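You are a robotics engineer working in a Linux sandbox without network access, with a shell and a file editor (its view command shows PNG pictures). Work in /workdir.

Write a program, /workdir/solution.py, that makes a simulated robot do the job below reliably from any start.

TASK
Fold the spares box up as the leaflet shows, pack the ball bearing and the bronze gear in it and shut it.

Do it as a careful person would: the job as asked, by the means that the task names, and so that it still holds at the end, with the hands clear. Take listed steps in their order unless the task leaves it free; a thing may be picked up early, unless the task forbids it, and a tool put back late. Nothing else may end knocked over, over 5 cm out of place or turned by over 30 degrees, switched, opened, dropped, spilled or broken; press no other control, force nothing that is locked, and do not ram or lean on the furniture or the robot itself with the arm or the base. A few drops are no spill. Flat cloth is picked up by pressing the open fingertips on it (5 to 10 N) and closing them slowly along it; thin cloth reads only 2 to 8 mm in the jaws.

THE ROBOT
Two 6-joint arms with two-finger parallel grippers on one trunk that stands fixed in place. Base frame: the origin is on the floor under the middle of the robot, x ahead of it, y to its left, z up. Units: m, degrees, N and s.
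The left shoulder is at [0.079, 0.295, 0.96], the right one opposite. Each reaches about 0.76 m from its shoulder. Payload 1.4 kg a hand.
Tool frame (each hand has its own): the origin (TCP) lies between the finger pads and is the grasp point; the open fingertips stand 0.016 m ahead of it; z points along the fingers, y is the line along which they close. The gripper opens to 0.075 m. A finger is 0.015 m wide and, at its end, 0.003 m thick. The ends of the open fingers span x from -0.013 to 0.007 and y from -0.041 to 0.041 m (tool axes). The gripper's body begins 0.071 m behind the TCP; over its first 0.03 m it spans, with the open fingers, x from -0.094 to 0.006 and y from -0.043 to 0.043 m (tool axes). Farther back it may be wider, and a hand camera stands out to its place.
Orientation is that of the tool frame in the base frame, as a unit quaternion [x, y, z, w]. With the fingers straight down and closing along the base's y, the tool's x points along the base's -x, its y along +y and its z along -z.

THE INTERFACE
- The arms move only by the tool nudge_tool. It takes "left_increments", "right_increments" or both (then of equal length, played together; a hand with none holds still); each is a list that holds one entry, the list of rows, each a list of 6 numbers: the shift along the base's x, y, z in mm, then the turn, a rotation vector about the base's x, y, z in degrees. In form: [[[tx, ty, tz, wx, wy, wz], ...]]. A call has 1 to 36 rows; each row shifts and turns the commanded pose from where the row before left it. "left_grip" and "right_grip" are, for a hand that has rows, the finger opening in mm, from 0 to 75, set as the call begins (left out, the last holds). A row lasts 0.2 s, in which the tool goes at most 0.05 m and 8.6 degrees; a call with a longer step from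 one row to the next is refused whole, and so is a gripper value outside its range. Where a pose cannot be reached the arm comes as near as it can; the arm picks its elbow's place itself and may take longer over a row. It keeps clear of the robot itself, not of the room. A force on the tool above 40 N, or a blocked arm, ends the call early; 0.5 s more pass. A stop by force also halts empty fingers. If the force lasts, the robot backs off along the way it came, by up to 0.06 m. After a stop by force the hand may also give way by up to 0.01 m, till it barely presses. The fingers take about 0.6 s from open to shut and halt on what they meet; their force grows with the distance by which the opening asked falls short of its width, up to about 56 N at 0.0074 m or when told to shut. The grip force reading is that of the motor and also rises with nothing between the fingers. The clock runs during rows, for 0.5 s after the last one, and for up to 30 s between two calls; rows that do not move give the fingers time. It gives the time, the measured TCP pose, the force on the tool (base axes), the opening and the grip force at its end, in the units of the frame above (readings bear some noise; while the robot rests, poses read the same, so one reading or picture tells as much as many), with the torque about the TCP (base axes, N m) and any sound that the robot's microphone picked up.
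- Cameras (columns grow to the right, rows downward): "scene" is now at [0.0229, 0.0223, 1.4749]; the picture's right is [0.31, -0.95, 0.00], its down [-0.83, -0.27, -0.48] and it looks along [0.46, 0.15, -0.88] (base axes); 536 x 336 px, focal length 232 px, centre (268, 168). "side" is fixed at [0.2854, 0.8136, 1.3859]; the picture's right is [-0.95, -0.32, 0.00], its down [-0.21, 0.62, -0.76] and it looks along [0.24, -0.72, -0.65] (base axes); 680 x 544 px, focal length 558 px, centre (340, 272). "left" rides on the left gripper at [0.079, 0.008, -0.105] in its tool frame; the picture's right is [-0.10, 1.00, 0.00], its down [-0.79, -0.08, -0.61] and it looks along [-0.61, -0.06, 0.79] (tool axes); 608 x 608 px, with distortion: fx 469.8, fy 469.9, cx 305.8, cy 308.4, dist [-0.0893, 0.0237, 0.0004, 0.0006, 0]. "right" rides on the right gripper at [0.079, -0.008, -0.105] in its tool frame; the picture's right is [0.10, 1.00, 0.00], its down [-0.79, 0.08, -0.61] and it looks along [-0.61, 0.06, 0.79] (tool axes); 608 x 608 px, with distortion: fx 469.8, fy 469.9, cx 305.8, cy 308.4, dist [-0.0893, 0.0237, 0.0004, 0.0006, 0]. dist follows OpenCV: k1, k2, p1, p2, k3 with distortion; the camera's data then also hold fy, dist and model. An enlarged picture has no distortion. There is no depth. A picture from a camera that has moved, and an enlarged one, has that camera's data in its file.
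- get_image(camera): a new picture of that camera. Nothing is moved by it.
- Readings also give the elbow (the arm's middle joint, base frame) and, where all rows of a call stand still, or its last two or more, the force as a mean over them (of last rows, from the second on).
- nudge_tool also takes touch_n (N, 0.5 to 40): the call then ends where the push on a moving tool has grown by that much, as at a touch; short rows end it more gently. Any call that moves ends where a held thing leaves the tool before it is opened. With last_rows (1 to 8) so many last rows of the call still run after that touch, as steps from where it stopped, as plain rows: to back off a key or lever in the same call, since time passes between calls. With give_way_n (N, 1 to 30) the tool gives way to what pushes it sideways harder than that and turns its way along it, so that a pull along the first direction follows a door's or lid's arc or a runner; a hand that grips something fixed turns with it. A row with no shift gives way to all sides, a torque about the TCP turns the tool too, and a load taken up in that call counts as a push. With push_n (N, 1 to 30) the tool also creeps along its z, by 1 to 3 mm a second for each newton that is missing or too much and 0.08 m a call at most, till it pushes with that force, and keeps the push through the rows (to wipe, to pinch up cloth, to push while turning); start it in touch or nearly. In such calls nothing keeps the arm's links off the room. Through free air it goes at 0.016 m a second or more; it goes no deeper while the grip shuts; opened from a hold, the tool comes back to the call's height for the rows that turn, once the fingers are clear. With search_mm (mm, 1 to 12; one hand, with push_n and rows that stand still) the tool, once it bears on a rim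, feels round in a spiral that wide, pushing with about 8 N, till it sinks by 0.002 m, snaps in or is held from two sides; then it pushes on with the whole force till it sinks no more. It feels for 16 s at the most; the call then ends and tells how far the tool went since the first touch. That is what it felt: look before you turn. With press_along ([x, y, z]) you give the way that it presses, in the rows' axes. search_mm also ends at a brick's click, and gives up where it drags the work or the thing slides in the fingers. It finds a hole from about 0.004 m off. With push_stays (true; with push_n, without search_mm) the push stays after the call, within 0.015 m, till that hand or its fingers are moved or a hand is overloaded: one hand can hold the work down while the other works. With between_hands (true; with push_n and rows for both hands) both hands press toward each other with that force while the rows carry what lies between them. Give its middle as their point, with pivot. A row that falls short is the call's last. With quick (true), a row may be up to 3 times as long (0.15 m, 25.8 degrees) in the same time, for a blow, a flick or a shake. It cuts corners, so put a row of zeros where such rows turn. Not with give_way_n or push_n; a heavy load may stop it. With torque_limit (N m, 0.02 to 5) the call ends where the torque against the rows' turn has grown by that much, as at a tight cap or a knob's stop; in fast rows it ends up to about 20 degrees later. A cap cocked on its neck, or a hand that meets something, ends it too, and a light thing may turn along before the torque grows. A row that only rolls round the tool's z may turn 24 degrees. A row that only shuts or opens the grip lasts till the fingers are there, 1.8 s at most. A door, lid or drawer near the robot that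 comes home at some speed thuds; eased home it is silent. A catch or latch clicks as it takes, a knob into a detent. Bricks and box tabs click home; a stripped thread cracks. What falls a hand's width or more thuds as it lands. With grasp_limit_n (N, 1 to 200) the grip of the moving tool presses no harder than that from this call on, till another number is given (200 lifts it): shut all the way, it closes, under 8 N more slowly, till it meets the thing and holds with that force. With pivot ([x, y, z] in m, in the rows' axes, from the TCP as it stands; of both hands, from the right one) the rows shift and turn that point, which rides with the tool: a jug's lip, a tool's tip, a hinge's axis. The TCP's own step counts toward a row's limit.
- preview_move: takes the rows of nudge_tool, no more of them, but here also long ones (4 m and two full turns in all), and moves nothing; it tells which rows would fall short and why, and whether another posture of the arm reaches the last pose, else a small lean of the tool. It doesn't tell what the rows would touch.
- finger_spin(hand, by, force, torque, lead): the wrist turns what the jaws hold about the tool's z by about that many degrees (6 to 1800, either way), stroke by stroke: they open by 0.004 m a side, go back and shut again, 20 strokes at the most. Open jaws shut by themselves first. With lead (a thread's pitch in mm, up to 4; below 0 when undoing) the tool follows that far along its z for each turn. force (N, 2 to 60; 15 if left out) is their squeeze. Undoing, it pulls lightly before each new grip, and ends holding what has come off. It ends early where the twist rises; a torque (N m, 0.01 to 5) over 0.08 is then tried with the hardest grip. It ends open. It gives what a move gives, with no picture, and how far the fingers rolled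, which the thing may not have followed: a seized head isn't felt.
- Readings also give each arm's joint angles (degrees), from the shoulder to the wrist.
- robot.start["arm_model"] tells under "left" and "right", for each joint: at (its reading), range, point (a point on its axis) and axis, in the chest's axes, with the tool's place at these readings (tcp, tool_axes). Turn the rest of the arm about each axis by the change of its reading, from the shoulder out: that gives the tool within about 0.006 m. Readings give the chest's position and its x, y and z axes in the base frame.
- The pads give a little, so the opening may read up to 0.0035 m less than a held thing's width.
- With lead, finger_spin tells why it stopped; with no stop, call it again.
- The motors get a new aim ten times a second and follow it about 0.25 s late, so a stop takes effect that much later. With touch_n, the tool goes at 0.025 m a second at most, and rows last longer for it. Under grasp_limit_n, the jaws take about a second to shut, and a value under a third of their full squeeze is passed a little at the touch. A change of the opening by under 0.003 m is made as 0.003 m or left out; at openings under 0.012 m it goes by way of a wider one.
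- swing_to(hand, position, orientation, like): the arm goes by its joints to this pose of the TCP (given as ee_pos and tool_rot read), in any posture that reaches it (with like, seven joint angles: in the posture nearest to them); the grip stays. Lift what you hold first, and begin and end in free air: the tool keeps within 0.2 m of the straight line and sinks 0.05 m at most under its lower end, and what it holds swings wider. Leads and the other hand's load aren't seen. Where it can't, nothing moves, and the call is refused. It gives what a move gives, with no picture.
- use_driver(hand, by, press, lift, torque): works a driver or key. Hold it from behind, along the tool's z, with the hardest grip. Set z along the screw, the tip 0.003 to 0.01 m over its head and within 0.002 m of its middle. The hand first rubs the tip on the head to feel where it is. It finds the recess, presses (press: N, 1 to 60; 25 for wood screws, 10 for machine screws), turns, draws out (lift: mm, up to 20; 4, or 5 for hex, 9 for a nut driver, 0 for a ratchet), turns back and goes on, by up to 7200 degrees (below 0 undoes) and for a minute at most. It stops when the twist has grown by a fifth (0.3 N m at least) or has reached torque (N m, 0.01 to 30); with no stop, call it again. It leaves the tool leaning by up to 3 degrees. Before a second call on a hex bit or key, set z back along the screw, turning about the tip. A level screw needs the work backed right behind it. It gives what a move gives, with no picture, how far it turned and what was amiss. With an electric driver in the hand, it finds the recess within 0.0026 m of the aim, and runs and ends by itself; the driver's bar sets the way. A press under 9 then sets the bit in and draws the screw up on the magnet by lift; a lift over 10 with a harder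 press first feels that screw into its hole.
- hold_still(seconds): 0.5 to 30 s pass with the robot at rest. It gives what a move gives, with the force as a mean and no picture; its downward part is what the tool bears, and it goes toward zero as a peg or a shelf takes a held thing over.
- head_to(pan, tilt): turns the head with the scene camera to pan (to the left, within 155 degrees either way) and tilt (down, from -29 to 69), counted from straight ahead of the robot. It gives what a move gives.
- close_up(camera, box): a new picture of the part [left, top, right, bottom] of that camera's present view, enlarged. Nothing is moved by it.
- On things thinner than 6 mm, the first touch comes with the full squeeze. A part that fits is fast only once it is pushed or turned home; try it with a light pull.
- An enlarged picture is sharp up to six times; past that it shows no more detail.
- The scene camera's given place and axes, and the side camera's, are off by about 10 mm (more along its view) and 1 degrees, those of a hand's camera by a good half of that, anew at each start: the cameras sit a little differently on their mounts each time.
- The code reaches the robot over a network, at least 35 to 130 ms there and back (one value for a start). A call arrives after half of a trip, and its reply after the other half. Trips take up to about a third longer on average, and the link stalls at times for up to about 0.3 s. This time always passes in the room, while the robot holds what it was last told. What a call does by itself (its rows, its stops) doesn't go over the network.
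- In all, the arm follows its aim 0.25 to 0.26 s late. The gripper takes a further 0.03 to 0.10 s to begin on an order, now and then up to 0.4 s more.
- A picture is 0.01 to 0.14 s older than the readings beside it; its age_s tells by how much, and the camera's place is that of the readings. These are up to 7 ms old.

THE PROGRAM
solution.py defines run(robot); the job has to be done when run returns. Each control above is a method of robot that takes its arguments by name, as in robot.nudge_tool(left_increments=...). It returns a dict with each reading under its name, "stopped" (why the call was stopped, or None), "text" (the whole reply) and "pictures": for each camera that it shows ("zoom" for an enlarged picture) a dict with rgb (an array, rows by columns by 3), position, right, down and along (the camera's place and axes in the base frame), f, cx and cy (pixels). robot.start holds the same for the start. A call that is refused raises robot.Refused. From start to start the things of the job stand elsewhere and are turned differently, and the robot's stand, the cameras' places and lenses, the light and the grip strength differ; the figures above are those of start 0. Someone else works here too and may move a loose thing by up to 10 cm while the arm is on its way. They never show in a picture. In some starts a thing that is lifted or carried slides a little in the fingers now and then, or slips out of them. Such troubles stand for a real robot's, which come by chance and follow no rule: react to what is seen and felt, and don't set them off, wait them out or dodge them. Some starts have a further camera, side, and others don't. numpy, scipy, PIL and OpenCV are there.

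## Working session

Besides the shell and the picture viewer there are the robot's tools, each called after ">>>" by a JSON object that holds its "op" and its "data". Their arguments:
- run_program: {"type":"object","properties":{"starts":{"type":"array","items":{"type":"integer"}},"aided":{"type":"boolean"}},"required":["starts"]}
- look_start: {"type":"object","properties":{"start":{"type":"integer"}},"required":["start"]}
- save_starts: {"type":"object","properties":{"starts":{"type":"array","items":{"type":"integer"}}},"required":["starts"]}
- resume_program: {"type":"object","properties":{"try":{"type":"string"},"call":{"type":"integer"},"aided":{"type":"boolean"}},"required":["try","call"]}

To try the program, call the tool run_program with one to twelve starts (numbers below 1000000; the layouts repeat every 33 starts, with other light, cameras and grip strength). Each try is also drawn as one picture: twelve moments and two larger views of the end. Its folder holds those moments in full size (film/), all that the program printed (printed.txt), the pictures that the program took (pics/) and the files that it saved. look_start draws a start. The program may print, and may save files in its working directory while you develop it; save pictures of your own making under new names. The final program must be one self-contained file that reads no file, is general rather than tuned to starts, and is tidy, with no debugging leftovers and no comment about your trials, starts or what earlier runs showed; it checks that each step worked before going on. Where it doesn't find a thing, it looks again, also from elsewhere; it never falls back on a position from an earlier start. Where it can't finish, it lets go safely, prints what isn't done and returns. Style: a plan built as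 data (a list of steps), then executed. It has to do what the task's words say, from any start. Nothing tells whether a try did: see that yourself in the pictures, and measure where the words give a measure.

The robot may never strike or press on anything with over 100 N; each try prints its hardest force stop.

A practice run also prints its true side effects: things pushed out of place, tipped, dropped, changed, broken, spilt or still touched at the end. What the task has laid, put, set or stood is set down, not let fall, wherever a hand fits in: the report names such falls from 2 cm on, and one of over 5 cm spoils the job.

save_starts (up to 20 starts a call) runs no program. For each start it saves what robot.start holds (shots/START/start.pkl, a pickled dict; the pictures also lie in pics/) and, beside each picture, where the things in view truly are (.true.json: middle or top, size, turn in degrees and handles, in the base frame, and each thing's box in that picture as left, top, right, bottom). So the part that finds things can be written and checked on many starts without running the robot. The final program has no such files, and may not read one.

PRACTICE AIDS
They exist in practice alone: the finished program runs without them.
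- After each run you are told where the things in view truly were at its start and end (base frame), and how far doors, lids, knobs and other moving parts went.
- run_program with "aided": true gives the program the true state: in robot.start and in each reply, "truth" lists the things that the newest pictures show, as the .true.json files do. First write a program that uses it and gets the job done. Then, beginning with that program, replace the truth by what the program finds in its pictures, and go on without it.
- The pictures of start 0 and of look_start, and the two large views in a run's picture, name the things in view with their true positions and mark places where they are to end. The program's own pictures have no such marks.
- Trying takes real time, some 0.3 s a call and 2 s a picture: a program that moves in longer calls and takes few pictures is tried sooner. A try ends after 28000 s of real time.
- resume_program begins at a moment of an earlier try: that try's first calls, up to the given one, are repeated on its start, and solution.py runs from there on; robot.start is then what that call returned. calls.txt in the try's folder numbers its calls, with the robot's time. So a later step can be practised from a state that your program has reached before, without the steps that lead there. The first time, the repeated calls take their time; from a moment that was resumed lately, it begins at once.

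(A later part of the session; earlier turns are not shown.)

>>> {"op": "run_program", "data": {"starts": [0,19,3,6], "aided": true}}

```text
start 0: the program ran to its end; ended at 1523 s after 729 calls; force stops 0; side effects: none; picture: runs/089_start0/film.png
truly, at the start (base frame, m): spares box middle [0.494, 0.295, 0.741], turned -161.0 degrees; ball bearing middle [0.482, -0.18, 0.749], turned 113.0 degrees; spares box inside top [0.495, 0.293, 0.743], turned -161.0 degrees; bronze gear middle [0.612, -0.104, 0.748], turned 145.0 degrees; spares box right side middle [0.4, 0.263, 0.741], turned to 0.0 degrees (shut 90.0, open 0.0); spares box right back ear middle [0.433, 0.169, 0.741], turned to 0.0 degrees (shut 90.0, open 0.0); spares box right front ear middle [0.367, 0.359, 0.741], turned to -0.0 degrees (shut 90.0, open 0.0); spares box back wall middle [0.526, 0.201, 0.741], turned to -0.0 degrees (shut 90.0, open 0.0); spares box right lid wing middle [0.474, 0.08, 0.741], turned to 0.0 degrees (shut 90.0, open 0.0); spares box front wall middle [0.462, 0.389, 0.741], turned to -0.0 degrees (shut 90.0, open 0.0); spares box wall top middle [0.453, 0.413, 0.741], turned to -0.0 degrees (shut 90.0, open 0.0); spares box lid middle [0.557, 0.112, 0.741], turned to 0.0 degrees (shut 90.0, open 0.0); spares box inner wall middle [0.445, 0.437, 0.741], turned to 0.0 degrees (shut 90.0, open 0.0); spares box left side middle [0.588, 0.327, 0.741], turned to 0.0 degrees (shut 90.0, open 0.0); spares box left back ear middle [0.62, 0.234, 0.741], turned to 0.0 degrees (shut 90.0, open 0.0); spares box left front ear middle [0.554, 0.423, 0.741], turned to -0.0 degrees (shut 90.0, open 0.0)
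truly, at the end (base frame, m): spares box middle [0.395, 0.012, 0.741], turned -155.0 degrees; ball bearing middle [0.339, -0.399, 0.749], turned 113.0 degrees; spares box inside top [0.395, 0.01, 0.743], turned -155.0 degrees; bronze gear middle [0.422, -0.4, 0.748], turned 143.0 degrees; spares box right lid wing middle [0.396, -0.204, 0.742], turned to 0.1 degrees (shut 90.0, open 0.0); spares box wall top middle [0.351, 0.106, 0.781], turned to 33.2 degrees (shut 90.0, open 0.0); spares box inner wall middle [0.359, 0.088, 0.793], turned to 71.7 degrees (shut 90.0, open 0.0); spares box front wall middle [0.356, 0.094, 0.759], turned to 52.3 degrees (shut 90.0, open 0.0); spares box left front ear middle [0.408, 0.099, 0.765], turned to 89.3 degrees (shut 90.0, open 0.0); spares box right front ear middle [0.319, 0.059, 0.765], turned to 87.9 degrees (shut 90.0, open 0.0); spares box lid flap middle [0.514, -0.245, 0.742], turned to 0.0 degrees (shut 90.0, open 0.0); spares box lid middle [0.476, -0.163, 0.742], turned to -0.4 degrees (shut 90.0, open 0.0); spares box right back ear middle [0.377, -0.074, 0.765], turned to 96.4 degrees (shut 90.0, open 0.0); spares box back wall middle [0.436, -0.078, 0.742], turned to 0.3 degrees (shut 90.0, open 0.0); spares box right side middle [0.324, -0.021, 0.764], turned to 88.0 degrees (shut 90.0, open 0.0); spares box left side middle [0.465, 0.044, 0.764], turned to 87.2 degrees (shut 90.0, open 0.0)
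truly, parts that move: spares box right side turns from 90 (shut) to 0 (open) degrees: 0 at the start, 0 to 146.7 on the way, 88 at the end; spares box right back ear turns from 90 (shut) to 0 (open) degrees: 0 at the start, -28.3 to 161.5 on the way, 96.4 at the end; spares box right front ear turns from 90 (shut) to 0 (open) degrees: -0 at the start, -28.4 to 147.2 on the way, 87.9 at the end; spares box back wall turns from 90 (shut) to 0 (open) degrees: -0 at the start, -1.5 to 2.9 on the way, 0.3 at the end; spares box right lid wing turns from 90 (shut) to 0 (open) degrees: 0 at the start, 0 to 0.1 on the way, 0.1 at the end; spares box front wall turns from 90 (shut) to 0 (open) degrees: -0 at the start, -12 to 90.7 on the way, 52.3 at the end; spares box wall top turns from 90 (shut) to 0 (open) degrees: -0 at the start, -0.9 to 92.2 on the way, 33.2 at the end; spares box lid turns from 90 (shut) to 0 (open) degrees: 0 at the start, -0.7 to 0.1 on the way, -0.4 at the end
Trouble: the bronze gear is not where it was

start 19: the program ran to its end; ended at 1677 s after 821 calls; force stops 0; side effects: none; picture: runs/089_start19/film.png
truly, at the start (base frame, m): spares box middle [0.454, 0.298, 0.741], turned 12.0 degrees; ball bearing middle [0.543, 0.03, 0.749], turned 1.0 degrees; spares box inside top [0.454, 0.299, 0.743], turned 12.0 degrees; bronze gear middle [0.404, -0.036, 0.748], turned -169.0 degrees; spares box left side middle [0.357, 0.276, 0.741], turned to 0.0 degrees (shut 90.0, open 0.0); spares box left back ear middle [0.336, 0.373, 0.741], turned to 0.0 degrees (shut 90.0, open 0.0); spares box left front ear middle [0.379, 0.177, 0.741], turned to -0.0 degrees (shut 90.0, open 0.0); spares box back wall middle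 [0.433, 0.395, 0.741], turned to -0.0 degrees (shut 90.0, open 0.0); spares box front wall middle [0.475, 0.201, 0.741], turned to -0.0 degrees (shut 90.0, open 0.0); spares box left lid wing middle [0.325, 0.47, 0.741], turned to 0.0 degrees (shut 90.0, open 0.0); spares box wall top middle [0.481, 0.175, 0.741], turned to -0.0 degrees (shut 90.0, open 0.0); spares box lid middle [0.413, 0.486, 0.741], turned to 0.0 degrees (shut 90.0, open 0.0); spares box inner wall middle [0.486, 0.15, 0.741], turned to 0.0 degrees (shut 90.0, open 0.0); spares box right side middle [0.551, 0.319, 0.741], turned to 0.0 degrees (shut 90.0, open 0.0); spares box right back ear middle [0.53, 0.415, 0.741], turned to 0.0 degrees (shut 90.0, open 0.0); spares box right front ear middle [0.573, 0.219, 0.741], turned to -0.0 degrees (shut 90.0, open 0.0)
truly, at the end (base frame, m): spares box middle [0.396, -0.025, 0.741], turned -25.0 degrees; ball bearing middle [0.386, -0.403, 0.749], turned 1.0 degrees; spares box inside top [0.397, -0.024, 0.743], turned -25.0 degrees; bronze gear middle [0.475, -0.421, 0.748], turned -169.0 degrees; spares box inner wall middle [0.346, -0.134, 0.778], turned to 81.8 degrees (shut 90.0, open 0.0); spares box left lid wing middle [0.396, 0.188, 0.763], turned to 0.9 degrees (shut 90.0, open 0.0); spares box wall top middle [0.345, -0.137, 0.755], turned to 8.7 degrees (shut 90.0, open 0.0); spares box front wall middle [0.355, -0.115, 0.748], turned to 15.6 degrees (shut 90.0, open 0.0); spares box right front ear middle [0.41, -0.113, 0.766], turned to 88.0 degrees (shut 90.0, open 0.0); spares box lid flap middle [0.512, 0.227, 0.784], turned to 5.9 degrees (shut 90.0, open 0.0); spares box left front ear middle [0.321, -0.073, 0.764], turned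 to 86.8 degrees (shut 90.0, open 0.0); spares box lid middle [0.476, 0.149, 0.762], turned to 6.1 degrees (shut 90.0, open 0.0); spares box left back ear middle [0.382, 0.068, 0.764], turned to 78.2 degrees (shut 90.0, open 0.0); spares box right side middle [0.467, -0.058, 0.764], turned to 86.4 degrees (shut 90.0, open 0.0); spares box back wall middle [0.437, 0.065, 0.744], turned to 6.6 degrees (shut 90.0, open 0.0); spares box left side middle [0.326, 0.007, 0.764], turned to 90.0 degrees (shut 90.0, open 0.0)
truly, parts that move: spares box left side turns from 90 (shut) to 0 (open) degrees: 0 at the start, 0 to 149.7 on the way, 90 at the end; spares box left back ear turns from 90 (shut) to 0 (open) degrees: 0 at the start, -41.6 to 161.8 on the way, 78.2 at the end; spares box left front ear turns from 90 (shut) to 0 (open) degrees: -0 at the start, -41.6 to 154.9 on the way, 86.8 at the end; spares box back wall turns from 90 (shut) to 0 (open) degrees: -0 at the start, -0.7 to 14 on the way, 6.6 at the end; spares box front wall turns from 90 (shut) to 0 (open) degrees: -0 at the start, -7.4 to 90.6 on the way, 15.6 at the end; spares box left lid wing turns from 90 (shut) to 0 (open) degrees: 0 at the start, 0 to 1.2 on the way, 0.9 at the end; spares box wall top turns from 90 (shut) to 0 (open) degrees: -0 at the start, -3.4 to 25.7 on the way, 8.7 at the end; spares box lid turns from 90 (shut) to 0 (open) degrees: 0 at the start, -0.1 to 14.9 on the way, 6.1 at the end
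Trouble: a move was stopped: stopped in row 15 (right hand): the held thing left the tool; the commanded pose is now the measured one
Trouble: a move was stopped: right hand out of reach, approached as far as the arm can: row 1 (row 1: the arm can't take that pose from this posture; short by 0.0 m and 3.0 degrees)

start 3: the program ran to its end; ended at 2141 s after 1016 calls; force stops 0; side effects: none; picture: runs/089_start3/film.png
truly, at the start (base frame, m): spares box middle [0.451, 0.109, 0.741], turned -8.0 degrees; ball bearing middle [0.644, -0.148, 0.749], turned 109.0 degrees; spares box inside top [0.451, 0.111, 0.743], turned -8.0 degrees; bronze gear middle [0.438, -0.258, 0.748], turned 37.0 degrees; spares box inner wall middle [0.431, -0.04, 0.741], turned to 0.0 degrees (shut 90.0, open 0.0); priming bung middle [0.38, 0.705, 0.756], turned -90.0 degrees; black thumb nut middle [0.445, 0.673, 0.747], turned -90.0 degrees; spares box wall top middle [0.435, -0.015, 0.741], turned to -0.0 degrees (shut 90.0, open 0.0); spares box lid flap middle [0.489, 0.389, 0.741], turned to 0.0 degrees (shut 90.0, open 0.0); spares box left lid wing middle [0.389, 0.315, 0.741], turned to 0.0 degrees (shut 90.0, open 0.0); spares box front wall middle [0.438, 0.011, 0.741], turned to -0.0 degrees (shut 90.0, open 0.0); spares box left front ear middle [0.34, 0.021, 0.741], turned to -0.0 degrees (shut 90.0, open 0.0); black thumb nut middle [0.445, 0.735, 0.747], turned -90.0 degrees; spares box right front ear middle [0.536, -0.005, 0.741], turned to -0.0 degrees (shut 90.0, open 0.0); pump vane middle [0.515, 0.71, 0.758], turned 0.0 degrees; spares box lid middle [0.477, 0.301, 0.741], turned to 0.0 degrees (shut 90.0, open 0.0)
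truly, at the end (base frame, m): spares box middle [0.391, -0.048, 0.741], turned 24.0 degrees; ball bearing middle [0.337, -0.412, 0.749], turned 109.0 degrees; spares box inside top [0.39, -0.047, 0.743], turned 24.0 degrees; bronze gear middle [0.426, -0.417, 0.748], turned 37.0 degrees; spares box lid flap middle [0.278, 0.209, 0.769], turned to 1.3 degrees (shut 90.0, open 0.0); spares box right lid wing middle [0.394, 0.166, 0.755], turned to 1.1 degrees (shut 90.0, open 0.0); spares box lid middle [0.314, 0.128, 0.755], turned to 7.0 degrees (shut 90.0, open 0.0); spares box left front ear middle [0.375, -0.133, 0.764], turned to 93.0 degrees (shut 90.0, open 0.0); spares box inner wall middle [0.435, -0.15, 0.788], turned to 76.0 degrees (shut 90.0, open 0.0); spares box wall top middle [0.438, -0.157, 0.766], turned to 10.5 degrees (shut 90.0, open 0.0); spares box left lid wing middle [0.231, 0.095, 0.756], turned to 1.3 degrees (shut 90.0, open 0.0); spares box left side middle [0.32, -0.079, 0.764], turned to 89.7 degrees (shut 90.0, open 0.0); spares box front wall middle [0.429, -0.136, 0.753], turned to 29.4 degrees (shut 90.0, open 0.0); spares box back wall middle [0.351, 0.043, 0.742], turned to 2.2 degrees (shut 90.0, open 0.0); spares box right front ear middle [0.466, -0.095, 0.767], turned to 90.0 degrees (shut 90.0, open 0.0); spares box right back ear middle [0.411, 0.039, 0.766], turned to 92.9 degrees (shut 90.0, open 0.0)
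truly, parts that move: spares box inner wall turns from 90 (shut) to 0 (open) degrees: 0 at the start, 0 to 135.7 on the way, 76 at the end; spares box wall top turns from 90 (shut) to 0 (open) degrees: -0 at the start, -9.3 to 95.5 on the way, 10.5 at the end; spares box lid flap turns from 90 (shut) to 0 (open) degrees: 0 at the start, 0 to 1.4 on the way, 1.3 at the end; spares box left lid wing turns from 90 (shut) to 0 (open) degrees: 0 at the start, 0 to 1.5 on the way, 1.3 at the end; spares box front wall turns from 90 (shut) to 0 (open) degrees: -0 at the start, -0.3 to 90.9 on the way, 29.4 at the end; spares box left front ear turns from 90 (shut) to 0 (open) degrees: -0 at the start, -65.7 to 155.4 on the way, 93 at the end; spares box right front ear turns from 90 (shut) to 0 (open) degrees: -0 at the start, -29.6 to 150.8 on the way, 90 at the end; spares box lid turns from 90 (shut) to 0 (open) degrees: 0 at the start, -0.4 to 7 on the way, 7 at the end
Trouble: a move was stopped: stopped in row 3 (right hand): the held thing left the tool; the commanded pose is now the measured one
Trouble: a move was stopped: stopped in row 10 (right hand): the held thing left the tool; the commanded pose is now the measured one

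start 6: the program ran to its end; ended at 1202 s after 541 calls; force stops 1, the hardest at 40 N; side effects: none; picture: runs/089_start6/film.png
truly, at the start (base frame, m): spares box middle [0.448, 0.044, 0.741], turned -16.0 degrees; ball bearing middle [0.58, -0.178, 0.749], turned -97.0 degrees; spares box inside top [0.449, 0.046, 0.743], turned -16.0 degrees; bronze gear middle [0.361, -0.182, 0.748], turned 30.0 degrees; spares box left side middle [0.353, 0.072, 0.741], turned to 0.0 degrees (shut 90.0, open 0.0); spares box left back ear middle [0.382, 0.167, 0.741], turned to 0.0 degrees (shut 90.0, open 0.0); spares box inner wall middle [0.406, -0.101, 0.741], turned to 0.0 degrees (shut 90.0, open 0.0); spares box left front ear middle [0.325, -0.026, 0.741], turned to -0.0 degrees (shut 90.0, open 0.0); spares box wall top middle [0.413, -0.076, 0.741], turned to -0.0 degrees (shut 90.0, open 0.0); spares box front wall middle [0.42, -0.051, 0.741], turned to -0.0 degrees (shut 90.0, open 0.0); spares box back wall middle [0.477, 0.139, 0.741], turned to -0.0 degrees (shut 90.0, open 0.0); spares box left lid wing middle [0.419, 0.257, 0.741], turned to 0.0 degrees (shut 90.0, open 0.0); spares box right front ear middle [0.515, -0.082, 0.741], turned to -0.0 degrees (shut 90.0, open 0.0); spares box lid middle [0.503, 0.229, 0.741], turned to 0.0 degrees (shut 90.0, open 0.0); spares box right side middle [0.544, 0.016, 0.741], turned to 0.0 degrees (shut 90.0, open 0.0); spares box right back ear middle [0.571, 0.111, 0.741], turned to 0.0 degrees (shut 90.0, open 0.0)
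truly, at the end (base frame, m): spares box middle [0.447, 0.117, 0.742], turned 67.0 degrees; ball bearing middle [0.34, -0.427, 0.749], turned -97.0 degrees; spares box inside top [0.445, 0.117, 0.743], turned 67.0 degrees; bronze gear middle [0.426, -0.407, 0.748], turned 30.0 degrees; spares box right lid wing middle [0.301, 0.275, 0.742], turned to 0.2 degrees (shut 90.0, open 0.0); spares box right back ear middle [0.389, 0.232, 0.763], turned to -13.1 degrees (shut 90.0, open 0.0); spares box lid middle [0.269, 0.192, 0.741], turned to 0.0 degrees (shut 90.0, open 0.0); spares box lid flap middle [0.186, 0.227, 0.742], turned to 0.0 degrees (shut 90.0, open 0.0); spares box back wall middle [0.355, 0.156, 0.742], turned to -0.0 degrees (shut 90.0, open 0.0); spares box right side middle [0.477, 0.189, 0.764], turned to 85.9 degrees (shut 90.0, open 0.0); spares box left lid wing middle [0.231, 0.111, 0.742], turned to 0.1 degrees (shut 90.0, open 0.0); spares box left back ear middle [0.326, 0.07, 0.765], turned to -38.7 degrees (shut 90.0, open 0.0); priming bung middle [0.33, 0.605, 0.756], turned -90.0 degrees; spares box left side middle [0.418, 0.048, 0.764], turned to 94.2 degrees (shut 90.0, open 0.0); black thumb nut middle [0.395, 0.635, 0.747], turned -90.0 degrees; spares box right front ear middle [0.573, 0.155, 0.763], turned to -13.1 degrees (shut 90.0, open 0.0)
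truly, parts that move: spares box left side turns from 90 (shut) to 0 (open) degrees: 0 at the start, 0 to 158 on the way, 94.2 at the end; spares box left back ear turns from 90 (shut) to 0 (open) degrees: 0 at the start, -69.4 to 0.3 on the way, -38.7 at the end; spares box inner wall turns from 90 (shut) to 0 (open) degrees: 0 at the start, 0 to 71.2 on the way, 32.3 at the end; spares box left front ear turns from 90 (shut) to 0 (open) degrees: -0 at the start, -69.4 to 1.6 on the way, -9.9 at the end; spares box wall top turns from 90 (shut) to 0 (open) degrees: -0 at the start, -0.9 to 5.3 on the way, 0 at the end; spares box front wall turns from 90 (shut) to 0 (open) degrees: -0 at the start, -0.5 to 0.9 on the way, 0 at the end; spares box back wall turns from 90 (shut) to 0 (open) degrees: -0 at the start, -0.3 to 0.9 on the way, -0 at the end; spares box left lid wing turns from 90 (shut) to 0 (open) degrees: 0 at the start, 0 to 0.1 on the way, 0.1 at the end
Trouble: a move was stopped: stopped in row 6 (left hand): the force on the tool passed its limit at 40 N (the readings are from after the stop); the commanded pose is now the measured one
```

```bash
cd /workdir; for s in 0 19; do echo "=== $s"; grep -v "^     f" runs/089_start$s/log.txt | grep -v "> act" | cut -c1-210; done
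```

```text
=== 0
wall 14:17:32
   0    0 w   0 == find the box and the parts
   4    5 w   5    box (497 312 199) d(2.8 17.6 0.3) ag 0.00 head True
   7   10 w   9    things ring [ 487. -160.    0.] d[ 5. 20.  0.] gear [616. -84.   0.] d[ 4. 20.  0.]
   8   12 w  11 == sight the blank with both hands
  41   68 w  60    box (497 312 199) d(3.0 16.9 0.3) ag 0.50 0.2s
  41   68 w  60    sightings [(3, True), (3, True)] front 307
  41   68 w  60 == put the ball bearing aside
  41   68 w  60   > take ball bearing 1.33 R hd  15 lean  0 az-180 
  70  116 w 106    things ring [ 346. -377.    0.] d[ 7. 22.  0.] gear [616. -84.   0.] d[ 4. 20.  0.]
  71  116 w 107    box (497 312 199) d(3.0 16.9 0.3) ag 0.51 0.2s
  71  116 w 107 == put the bronze gear aside
  71  116 w 107   > take bronze gear 0.89 R hd  -0 lean 30 az-180 
  73  121 w 112    TROUBLE the bronze gear is not where it was [('take', 1764)]
  83  139 w 126    things ring [ 346. -377.    0.] d[ 7. 22.  0.] gear [ 552. -129.    0.] d[ 4. 21.  0.]
  84  139 w 127    box (497 312 199) d(3.0 16.9 0.3) ag 0.51 0.2s
  84  139 w 127   > take bronze gear 1.18 R hd  15 lean 10 az-165 
 115  190 w 171    things ring [ 346. -377.    0.] d[ 7. 22.  0.] gear [ 427. -377.    0.] d[ 5. 23.  0.]
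 116  190 w 172    box (497 312 199) d(3.0 16.9 0.3) ag 0.51 0.2s
 116  190 w 172 == sight the blank in the middle
 116  190 w 174    place 0.87 (415 35 199) 1s
 116  190 w 174   > slide  1.28 L hd-101 lean  0 az-180 
 124  216 w 204    box (425 78 203) d(3.7 18.3 0.5) ag 0.57 0.2s
 124  216 w 204   > slide  1.28 L hd-127 lean  0 az-180 
 131  240 w 227    box (417 44 203) d(3.8 18.6 0.4) ag 0.60 0.2s
 132  240 w 230    box (419 47 203) d(5.7 22.0 0.3) ag 0.60 head True
 177  324 w 312    box (419 47 203) d(5.7 22.0 0.3) ag 0.58 0.2s
 177  324 w 312    sightings [(10, True), (10, True)] front 307
 177  324 w 312 == fold the near side
 177  324 w 312   > pinch RS 0.94 L hd -65 lean 20 az  46 44
 197  359 w 348    box (420 47 202) d(7.0 22.3 0.0) RS 14/19 ag 0.59 0.4s
 197  359 w 350   > fold RS 25 0.87 R hd 141 lean 36 az -90 | hd -30 lean  0 az-180
 224  444 w 444    box (420 47 202) d(6.4 22.1 0.1) RS 84/86 RBE -8/-10 RFE -11/-10 ag 0.60 0.9s
 224  444 w 445   > fold RS 25 0.95 R hd -44 lean 24 az-120 | hd  15 lean  0 az-180
 247  519 w 551    box (421 48 203) d(6.4 21.9 0.2) RS 86/88 RBE -12/-13 RFE -14/-13 ag 0.60 0.9s
 247  519 w 551 == fold the far side
 247  519 w 551    place 1.17 (400 35 205) 0s
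 247  519 w 551   > slide  1.28 L hd -66 lean  4 az-156 
 257  539 w 576    box (402 37 205) d(6.3 22.0 0.1) RS 84/86 RBE -12/-13 RFE -15/-13 ag 0.59 0.4s
 257  539 w 576   > pinch LS 1.17 L hd -66 lean 23 az-165 52
 276  579 w 623    box (400 35 205) d(6.1 22.4 0.1) RS 84/86 LS 31/22! RBE -12/-13 RFE -15/-13 ag 0.61 0.7s
 276  579 w 624   > fold LS 25 1.02 L hd  28 lean 24 az  90 | hd -45 lean  0 az-180
 298  654 w 691    box (398 34 205) d(6.0 21.8 0.2) RS 84/86 LS 82/82 RBE -12/-13 RFE -14/-13 ag 0.62 1.2s
 298  654 w 692   > fold LS 25 0.91 L hd  42 lean 24 az  90 | hd -45 lean  0 az-180
 320  728 w 786    box (398 33 205) d(6.2 21.7 0.3) RS 84/86 LS 87/87 RBE -12/-13 LBE -14/-12? RFE -14/-13 LFE -13/-13 ag 0.62 1.2s
 320  728 w 786 == bend the inner wall
 320  728 w 786   > pinch IW 0.78 L hd  23 lean 17 az -93 38
 338  762 w 830    box (398 33 205) d(5.9 22.1 0.3) RS 84/85 LS 87/87 RBE -12/-13 LBE -13/-12? RFE -14/-13 LFE -13/-12 IW 6/12 ag 0.63 1.3s
 338  762 w 830   > pinch IW 0.78 L hd  23 lean 19 az -90 38
 359  800 w 879    box (399 31 205) d(6.1 21.9 0.0) RS 84/85 LS 87/86 RBE -12/-13 LBE -14/-12? RFE -14/-13 LFE -13/-12 IW 14/20 ag 0.63 1.3s
 359  800 w 879 == turn in the left front ear
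 359  800 w 879   > fold_ear  0.93 L hd  16 lean 24 az 120 | hd  -0 lean  0 az-180
 376  853 w 956    box (399 31 205) d(6.4 21.5 0.2) RS 84/85 LS 77/76 RBE -12/-13 LBE -14/-12? RFE -14/-13 LFE 94/94 IW 14/20 ag 0.61 1.8s
 376  853 w 956 == turn in the right front ear
 376  853 w 957   > fold_ear  0.74 L hd -68 lean 48 az  90 | hd 105 lean  0 az-180
 395  917 w1046    box (416 21 202) d(6.6 21.6 0.0) RS 86/88 LS 79/79 RBE -11/-13 LBE -14/-12? RFE 5/5 LFE 94/93 IW 12/20 ag 0.62 1.8s
 395  917 w1046   > fold_ear  1.05 L hd  58 lean 24 az  90 | hd  30 lean  0 az-180
 413  975 w1121    box (416 21 202) d(6.7 21.7 0.0) RS 81/83 LS 79/79 RBE -12/-13 LBE -14/-12? RFE 88/88 LFE 94/93 IW 12/20 ag 0.63 1.8s
 413  975 w1121 == turn in the left back ear
 413  975 w1123    place 0.89 (400 -35 155) 1s
 413  975 w1123   > slide  1.28 L hd -99 lean  9 az 171 
 423 1001 w1153    box (396 -34 155) d(6.1 21.4 -0.1) RS 81/82 LS 79/79 RBE -12/-13 LBE -14/-12 RFE 89/88 LFE 94/93? FW 2/0? IW 12/20 ag 0.54 0.9s
 423 1001 w1153   > fold_ear  0.88 R hd  39 lean 36 az -90 | hd  60 lean  0 az-180
 440 1056 w1225    box (396 -34 155) d(6.1 21.4 0.1) RS 81/82 LS 81/80 RBE -12/-13 LBE 94/94 RFE 89/88 LFE 94/93? FW 3/-0? IW 12/20 ag 0.56 1.9s
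 440 1056 w1225 == turn in the right back ear
 440 1056 w1228    place 1.08 (400 35 205) 1s
 440 1056 w1228   > slide  1.28 L hd -82 lean  9 az-172 
 450 1082 w1261    box (400 35 205) d(5.8 21.5 0.4) RS 79/81 LS 80/80 RBE -12/-13 LBE 94/94? RFE 88/88 LFE 94/93 FW 2/0 IW 12/20 ag 0.54 1.1s
 450 1082 w1262   > fold_ear  1.08 R hd -44 lean 24 az-120 | hd  -0 lean  0 az-180
 467 1136 w1345    box (400 35 205) d(5.9 21.6 0.4) RS 70/71 LS 81/80 RBE 97/97 LBE 94/94? RFE 88/88 LFE 94/93 FW 2/0 IW 12/20 ag 0.62 1.8s
 467 1136 w1345 == roll the front wall over the ears
 467 1136 w1345 == set the right side upright
 467 1136 w1346   > fold RS 97 1 1.02 R hd 106 lean 24 az-150 | hd -45 lean 12 az 120
 483 1176 w1404    box (400 35 205) d(5.9 21.6 0.4) RS 87/88 LS 81/80 RBE 97/97 LBE 94/94? RFE 88/88 LFE 94/93 FW 2/0 IW 12/20 ag 0.61 1.9s
 483 1176 w1404 == set the left side upright
 483 1176 w1405   > fold LS 97 1 1.02 L hd -42 lean 24 az  90 | hd 120 lean  0 az-180
 499 1219 w1468    box (400 35 205) d(6.0 21.6 0.4) RS 87/88 LS 88/87 RBE 97/97 LBE 94/94? RFE 88/88 LFE 94/93 FW 2/0 IW 12/20 ag 0.61 1.8s
 499 1219 w1469   > roll  1.09 L hd  25 lean 15 az 115 | hd -44 lean 12 az -90
 548 1282 w1577    box (400 36 205) d(6.4 22.1 0.3) RS 86/88 LS 88/87 RBE 97/97 LBE 94/94? RFE 88/88 LFE 94/88 FW 58/52 TOP 2/50! IW 113/63! ag 0.62 2.1s
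 548 1282 w1577   > roll  1.09 L hd  25 lean 12 az 115 | hd -44 lean 12 az -90
 591 1340 w1670    box (401 35 205) d(6.9 21.9 -0.0) RS 86/88 LS 88/87 RBE 97/97 LBE 94/93? RFE 88/88 LFE 94/94 FW 48/41 TOP 3/50! IW 114/63! ag 0.63 2.2s
 591 1340 w1670   > roll  1.09 L hd  24 lean 13 az  88 | hd  -0 lean 12 az -90
 635 1397 w1788    box (401 34 205) d(6.8 21.7 0.0) RS 86/88 LS 88/87 RBE 97/97 LBE 94/93? RFE 88/88 LFE 94/94 FW 56/51 TOP 3/33! IW 114/68! ag 0.63 2.0s
 635 1397 w1788   > roll  1.09 L hd  24 lean 13 az  88 | hd  -0 lean 12 az -90
   ## STOPPED stopped in row 3 (left hand): the held thing left the tool; the commanded pose is now the measured one
   ## STOPPED stopped in row 4 (left hand): the held thing left the tool; the commanded pose is now the measured one
 681 1456 w1920    box (401 35 205) d(6.6 21.9 0.1) RS 86/88 LS 88/87 RBE 97/96 LBE 94/93? RFE 88/88 LFE 94/89 FW 58/52 TOP 0/33! IW 114/71! ag 0.64 2.2s
 681 1456 w1920   > roll  0.71 L hd  24 lean 13 az  88 | hd -60 lean 24 az -60
   ## STOPPED stopped in row 5 (left hand): the held thing left the tool; the commanded pose is now the measured one
 728 1520 w2048    box (401 34 205) d(6.6 22.0 0.1) RS 86/88 LS 88/87 RBE 97/96 LBE 94/93? RFE 88/88 LFE 94/89 FW 58/52 TOP 0/33! IW 114/72! ag 0.64 2.1s
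 728 1520 w2048 NOT DONE roll the front wall over the ears
 729 1520 w2051 box [395, 12, 1] -155.0 RS 88 LS 87 RBE 96 LBE 93? RFE 88 LFE 89 FW 52 TOP 33 IW 72
wall 14:51:43
=== 19
wall 14:17:32
   0    0 w   0 == find the box and the parts
   4    4 w   5    box (460 285 12) d(5.7 -12.3 -0.1) ag 0.00 head True
   8   10 w  10    things gear [408. -46.   0.] d[  4. -10.   0.] ring [549.  20.   0.] d[  6. -10.   0.]
   9   12 w  11 == sight the blank with both hands
  38   63 w  56    box (460 285 12) d(5.8 -12.8 0.1) ag 0.46 0.6s
  38   63 w  56    sightings [(3, True), (2, True)] front 307
  38   63 w  56 == put the ball bearing aside
  38   63 w  56   > take ball bearing 0.81 R hd  15 lean 30 az-165 
  71  120 w 108    things gear [408. -46.   0.] d[  4. -10.   0.] ring [ 390. -412.    0.] d[ 4. -9.  0.]
  76  124 w 113    box (460 285 12) d(5.7 -12.7 0.1) ag 0.46 0.6s
  76  124 w 113 == put the bronze gear aside
  76  124 w 113   > take bronze gear 1.18 R hd  15 lean  0 az-180 
 103  172 w 155    things gear [ 478. -431.    0.] d[  3. -10.   0.] ring [ 390. -412.    0.] d[ 4. -9.  0.]
 108  177 w 159    box (460 285 12) d(5.7 -12.7 0.1) ag 0.46 0.5s
 108  177 w 159 == sight the blank in the middle
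 108  177 w 160    place 0.87 (415 35 12) 1s
 108  177 w 160   > slide  1.28 L hd  12 lean  0 az-180 
 117  203 w 191    box (424 82 5) d(5.1 -10.6 0.1) ag 0.55 0.2s
 117  203 w 191   > slide  1.28 L hd   5 lean  0 az-180 
 124  221 w 210    box (420 45 4) d(4.8 -10.8 0.0) ag 0.59 0.2s
 124  221 w 210   > slide  1.28 L hd   4 lean  0 az-180 
 131  239 w 228    box (418 41 4) d(5.1 -10.6 0.0) ag 0.60 0.2s
 132  239 w 230    box (418 41 4) d(4.8 -11.1 -0.1) ag 0.60 head True
 189  339 w 324    box (418 41 4) d(4.8 -11.1 -0.1) ag 0.62 0.2s
 189  339 w 324    sightings [(10, True), (9, True)] front 307
 189  339 w 324 == fold the near side
 189  339 w 324   > pinch LS 0.78 L hd -84 lean 17 az  32 38
 206  373 w 358    box (419 40 4) d(5.1 -11.5 -0.1) LS 13/15 ag 0.62 0.4s
 206  373 w 358   > pinch LS 0.78 L hd -84 lean 17 az  32 38
 225  409 w 392    box (423 41 4) d(5.2 -11.3 -0.1) LS 23/24 ag 0.62 0.4s
 225  409 w 392   > fold LS 25 0.91 L hd -76 lean 24 az 120 | hd  28 lean 24 az -90
 249  486 w 484    box (425 41 5) d(5.8 -11.1 0.1) LS 84/85 LBE -6/-8 LFE -8/-8 ag 0.63 0.9s
 249  486 w 485   > fold LS 25 0.91 L hd  44 lean 12 az  90 | hd  42 lean 24 az -90
 271  562 w 585    box (426 42 5) d(5.5 -11.3 0.0) LS 88/89 LBE -19/-22 LFE -22/-22 ag 0.62 0.7s
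 271  562 w 585 == fold the far side
 271  562 w 585    place 1.17 (400 35 25) 0s
 271  562 w 585   > slide  1.28 L hd -72 lean  2 az-162 
 281  582 w 610    box (403 37 25) d(5.3 -10.6 0.0) LS 86/87 LBE -20/-22 LFE -21/-22 ag 0.56 0.4s
 281  582 w 610   > pinch RS 1.17 L hd -67 lean 23 az-165 52
 299  618 w 642    box (400 35 24) d(5.3 -10.4 0.0) RS 36/18?! LS 86/87 LBE -20/-21 LFE -21/-21 ag 0.57 0.8s
 299  618 w 643   > fold RS 25 1.07 L hd  29 lean 12 az  90 | hd -45 lean 12 az-150
 325  698 w 723    box (400 35 24) d(5.5 -10.7 0.1) RS 84/83 LS 86/87? LBE -20/-21 LFE -21/-21 ag 0.60 1.3s
 325  698 w 724   > fold RS 25 0.96 L hd  42 lean 24 az  90 | hd -30 lean  0 az-180
 349  774 w 825    box (399 34 24) d(5.7 -11.1 -0.0) RS 89/87 LS 86/87? RBE -14/-13 LBE -20/-21 RFE -13/-13? LFE -21/-21 ag 0.60 1.2s
 349  774 w 825 == bend the inner wall
 349  774 w 825   > pinch IW 1.02 R hd  27 lean 24 az 134 52
 367  814 w 878    box (398 37 24) d(5.4 -10.7 0.1) RS 89/87 LS 86/87? RBE -14/-13 LBE -20/-21 RFE -13/-13? LFE -21/-21 IW 8/12 ag 0.60 1.3s
 367  814 w 878   > pinch IW 1.02 R hd  27 lean 25 az 134 52
   ## STOPPED stopped in row 4 (right hand): the held thing left the tool; the commanded pose is now the measured one
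   ## STOPPED stopped in row 1 (right hand): the held thing left the tool; the commanded pose is now the measured one
 387  851 w 926    box (398 40 24) d(5.6 -10.7 0.1) RS 89/87 LS 86/87 RBE -14/-13 LBE -20/-21 RFE -13/-13? LFE -21/-21 TOP 2/-1 IW 16/29! ag 0.60 1.4s
 387  851 w 926 == turn in the left front ear
 387  851 w 927   > fold_ear  1.08 R hd -44 lean 24 az-120 | hd  -0 lean  0 az-180
 405  907 w1009    box (398 40 24) d(5.8 -10.3 0.1) RS 89/87 LS 72/74 RBE -14/-13 LBE -21/-21 RFE -13/-13? LFE 94/93 TOP 2/-1 IW 16/29! ag 0.56 1.6s
 405  907 w1009 == turn in the right front ear
 405  907 w1009   > fold_ear  0.82 R hd 112 lean 48 az -90 | hd -75 lean 12 az  90
 425  967 w1086    box (396 39 24) d(5.3 -10.8 0.0) RS 76/75 LS 72/74 RBE -14/-13 LBE -22/-21 RFE 88/88? LFE 94/93 TOP 4/-1 IW 16/28! ag 0.55 1.7s
 425  967 w1086 == turn in the left back ear
 425  967 w1088    place 0.96 (400 -35 -25) 2s
 425  967 w1088   > slide  1.28 L hd -99 lean 18 az 171 
 435  992 w1115    box (399 -33 -25) d(5.7 -10.5 -0.2) RS 76/75 LS 69/73 RBE -14/-13? LBE -20/-22 RFE 88/88 LFE 92/92 TOP 4/-1 IW 18/28! ag 0.53 1.0s
 435  992 w1115   > fold_ear  0.96 L hd  25 lean 36 az  90 | hd  -0 lean  0 az-180
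 452 1046 w1192    box (398 -32 -25) d(5.1 -10.3 -0.2) RS 75/75 LS 75/76 RBE -14/-13? LBE 99/97 RFE 88/88 LFE 92/92 TOP 5/-1 IW 18/28! ag 0.58 1.8s
 452 1046 w1192 == turn in the right back ear
 452 1046 w1207    place 0.84 (400 35 25) 13s
 452 1046 w1207   > slide  1.28 L hd -82 lean 15 az-172 
 466 1091 w1256    box (400 33 25) d(4.8 -11.0 -0.1) RS 75/75 LS 74/75? RBE -14/-13 LBE 98/97 RFE 88/88? LFE 93/92 FW 2/1 TOP 4/-1 IW 18/28! ag 0.55 2.1s
 466 1091 w1256   > fold_ear  0.84 L hd -34 lean 48 az  90 | hd 135 lean  0 az-180
 483 1151 w1346    box (400 33 25) d(4.7 -11.1 -0.0) RS 73/73 LS 74/75? RBE 98/98 LBE 98/97 RFE 88/88? LFE 93/92 FW 2/1 TOP 4/-1 IW 18/28! ag 0.54 1.8s
 483 1151 w1346 == roll the front wall over the ears
 483 1151 w1346 == set the right side upright
 483 1151 w1346   > fold RS 97 1 1.02 L hd -28 lean 24 az  90 | hd 120 lean  0 az-180
 500 1196 w1411    box (400 33 25) d(4.6 -11.0 -0.1) RS 88/88 LS 74/75? RBE 98/97 LBE 98/97 RFE 88/88? LFE 93/92 FW 2/1 TOP 4/-1 IW 18/28! ag 0.54 1.8s
 500 1196 w1411 == set the left side upright
 500 1196 w1412   > fold LS 97 1 0.92 R hd -58 lean 24 az-120 | hd -45 lean 12 az 120
 517 1239 w1473    box (401 33 25) d(4.9 -10.7 -0.1) RS 88/88 LS 88/88? RBE 99/97 LBE 98/97 RFE 88/88? LFE 93/92 FW 2/1 TOP 4/-1 IW 18/28! ag 0.58 1.7s
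 517 1239 w1474   > roll  0.91 R hd  23 lean 16 az -88 | hd  59 lean 12 az 120
   ## STOPPED stopped in row 15 (right hand): the held thing left the tool; the commanded pose is now the measured one
 564 1298 w1584    TROUBLE a move was stopped: stopped in row 15 (right hand): the held thing left the tool; the commanded pose is now the measured one [('roll', 1593), ('park', 1268), ('travel', 594)]
 578 1323 w1613    box (332 -262 -5) d(8.1 -10.8 -1.1) RS 90/84 LS 70/75 RBE 95/95 LBE 77/78 RFE 88/88 LFE 92/90 FW 17/30! TOP 49/3! IW 52/85! BW 0/6 LID 0/5 FLAP 0/6? ag 0.53 4.4s
 578 1323 w1613 == set the left side upright
 578 1323 w1615    place 0.95 (400 -35 -25) 1s
 578 1323 w1615   > slide  1.21 R hd  72 lean  8 az-112 
 596 1360 w1672    box (406 -34 -26) d(9.6 -8.8 -1.3) RS 92/88 LS 70/75 RBE 99/95? LBE -4/78! RFE 86/88 LFE 83/90 FW 16/30! TOP 49/3! IW 52/84! BW 0/6 LID 0/6 FLAP 0/6 ag 0.43 3.6s
 596 1360 w1673   > fold LS 97 1 0.99 L hd  58 lean 24 az  90 | hd  90 lean 12 az -90
 615 1408 w1747    box (407 -34 -27) d(9.4 -8.6 -1.4) RS 92/88 LS 85/90 RBE 99/95? LBE -8/78! RFE 86/88 LFE 82/90 FW 15/30! TOP 48/3! IW 54/84! BW 0/6 LID 0/6 FLAP 0/6 ag 0.46 3.7s
 615 1408 w1748   > roll  1.17 R hd -27 lean 15 az-117 | hd  -2 lean 24 az  60
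 664 1473 w1881    box (407 -33 -27) d(8.8 -9.2 -1.7) RS 90/86 LS 86/90 RBE 98/95? LBE -8/79! RFE 86/88 LFE 82/87 FW 10/19! TOP 47/11! IW 62/92! BW 0/6 LID 0/6 FLAP 0/6 ag 0.45 4.5s
 664 1473 w1881   > roll  1.17 R hd -27 lean 15 az-117 | hd  12 lean 24 az  60
 715 1541 w2017    box (407 -33 -27) d(9.2 -8.7 -1.6) RS 90/87 LS 86/90 RBE 98/95? LBE -8/78! RFE 86/88 LFE 81/88 FW 5/16! TOP 28/10! IW 82/90! BW 0/6 LID 0/6 FLAP 0/6 ag 0.46 4.6s
 715 1541 w2017   > roll  1.17 R hd -27 lean 15 az-117 | hd -30 lean 24 az  60
 766 1607 w2141    box (405 -33 -27) d(8.8 -7.9 -1.8) RS 89/85 LS 86/90 RBE 99/95? LBE -8/78! RFE 85/88 LFE 84/93! FW 7/16! TOP 16/10 IW 89/89 BW 0/6 LID 0/6 FLAP 0/6 ag 0.45 4.6s
 766 1607 w2141   > roll  1.17 R hd -27 lean 15 az-117 | hd  12 lean 24 az  60
 807 1651 w2228    TROUBLE a move was stopped: right hand out of reach, approached as far as the arm can: row 1 (row 1: the arm can't take that pose from this posture; short by 0.0 m and 3.0 degrees) [('roll', 
 820 1677 w2267    box (405 -33 -27) d(9.0 -7.6 -1.9) RS 89/86 LS 86/90 RBE 99/95? LBE -8/78! RFE 85/88 LFE 79/87 FW 6/16! TOP 8/9 IW 89/82 BW 0/7 LID 0/6 FLAP 0/6 ag 0.45 4.0s
 820 1677 w2267 NOT DONE roll the front wall over the ears
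 821 1677 w2268 box [396, -25, 1] -25.0 RS 86 LS 90 RBE 95? LBE 78 RFE 88 LFE 87 FW 16 TOP 9 IW 82 BW 7 LID 6 FLAP 6 LW 1
wall 14:55:20
```

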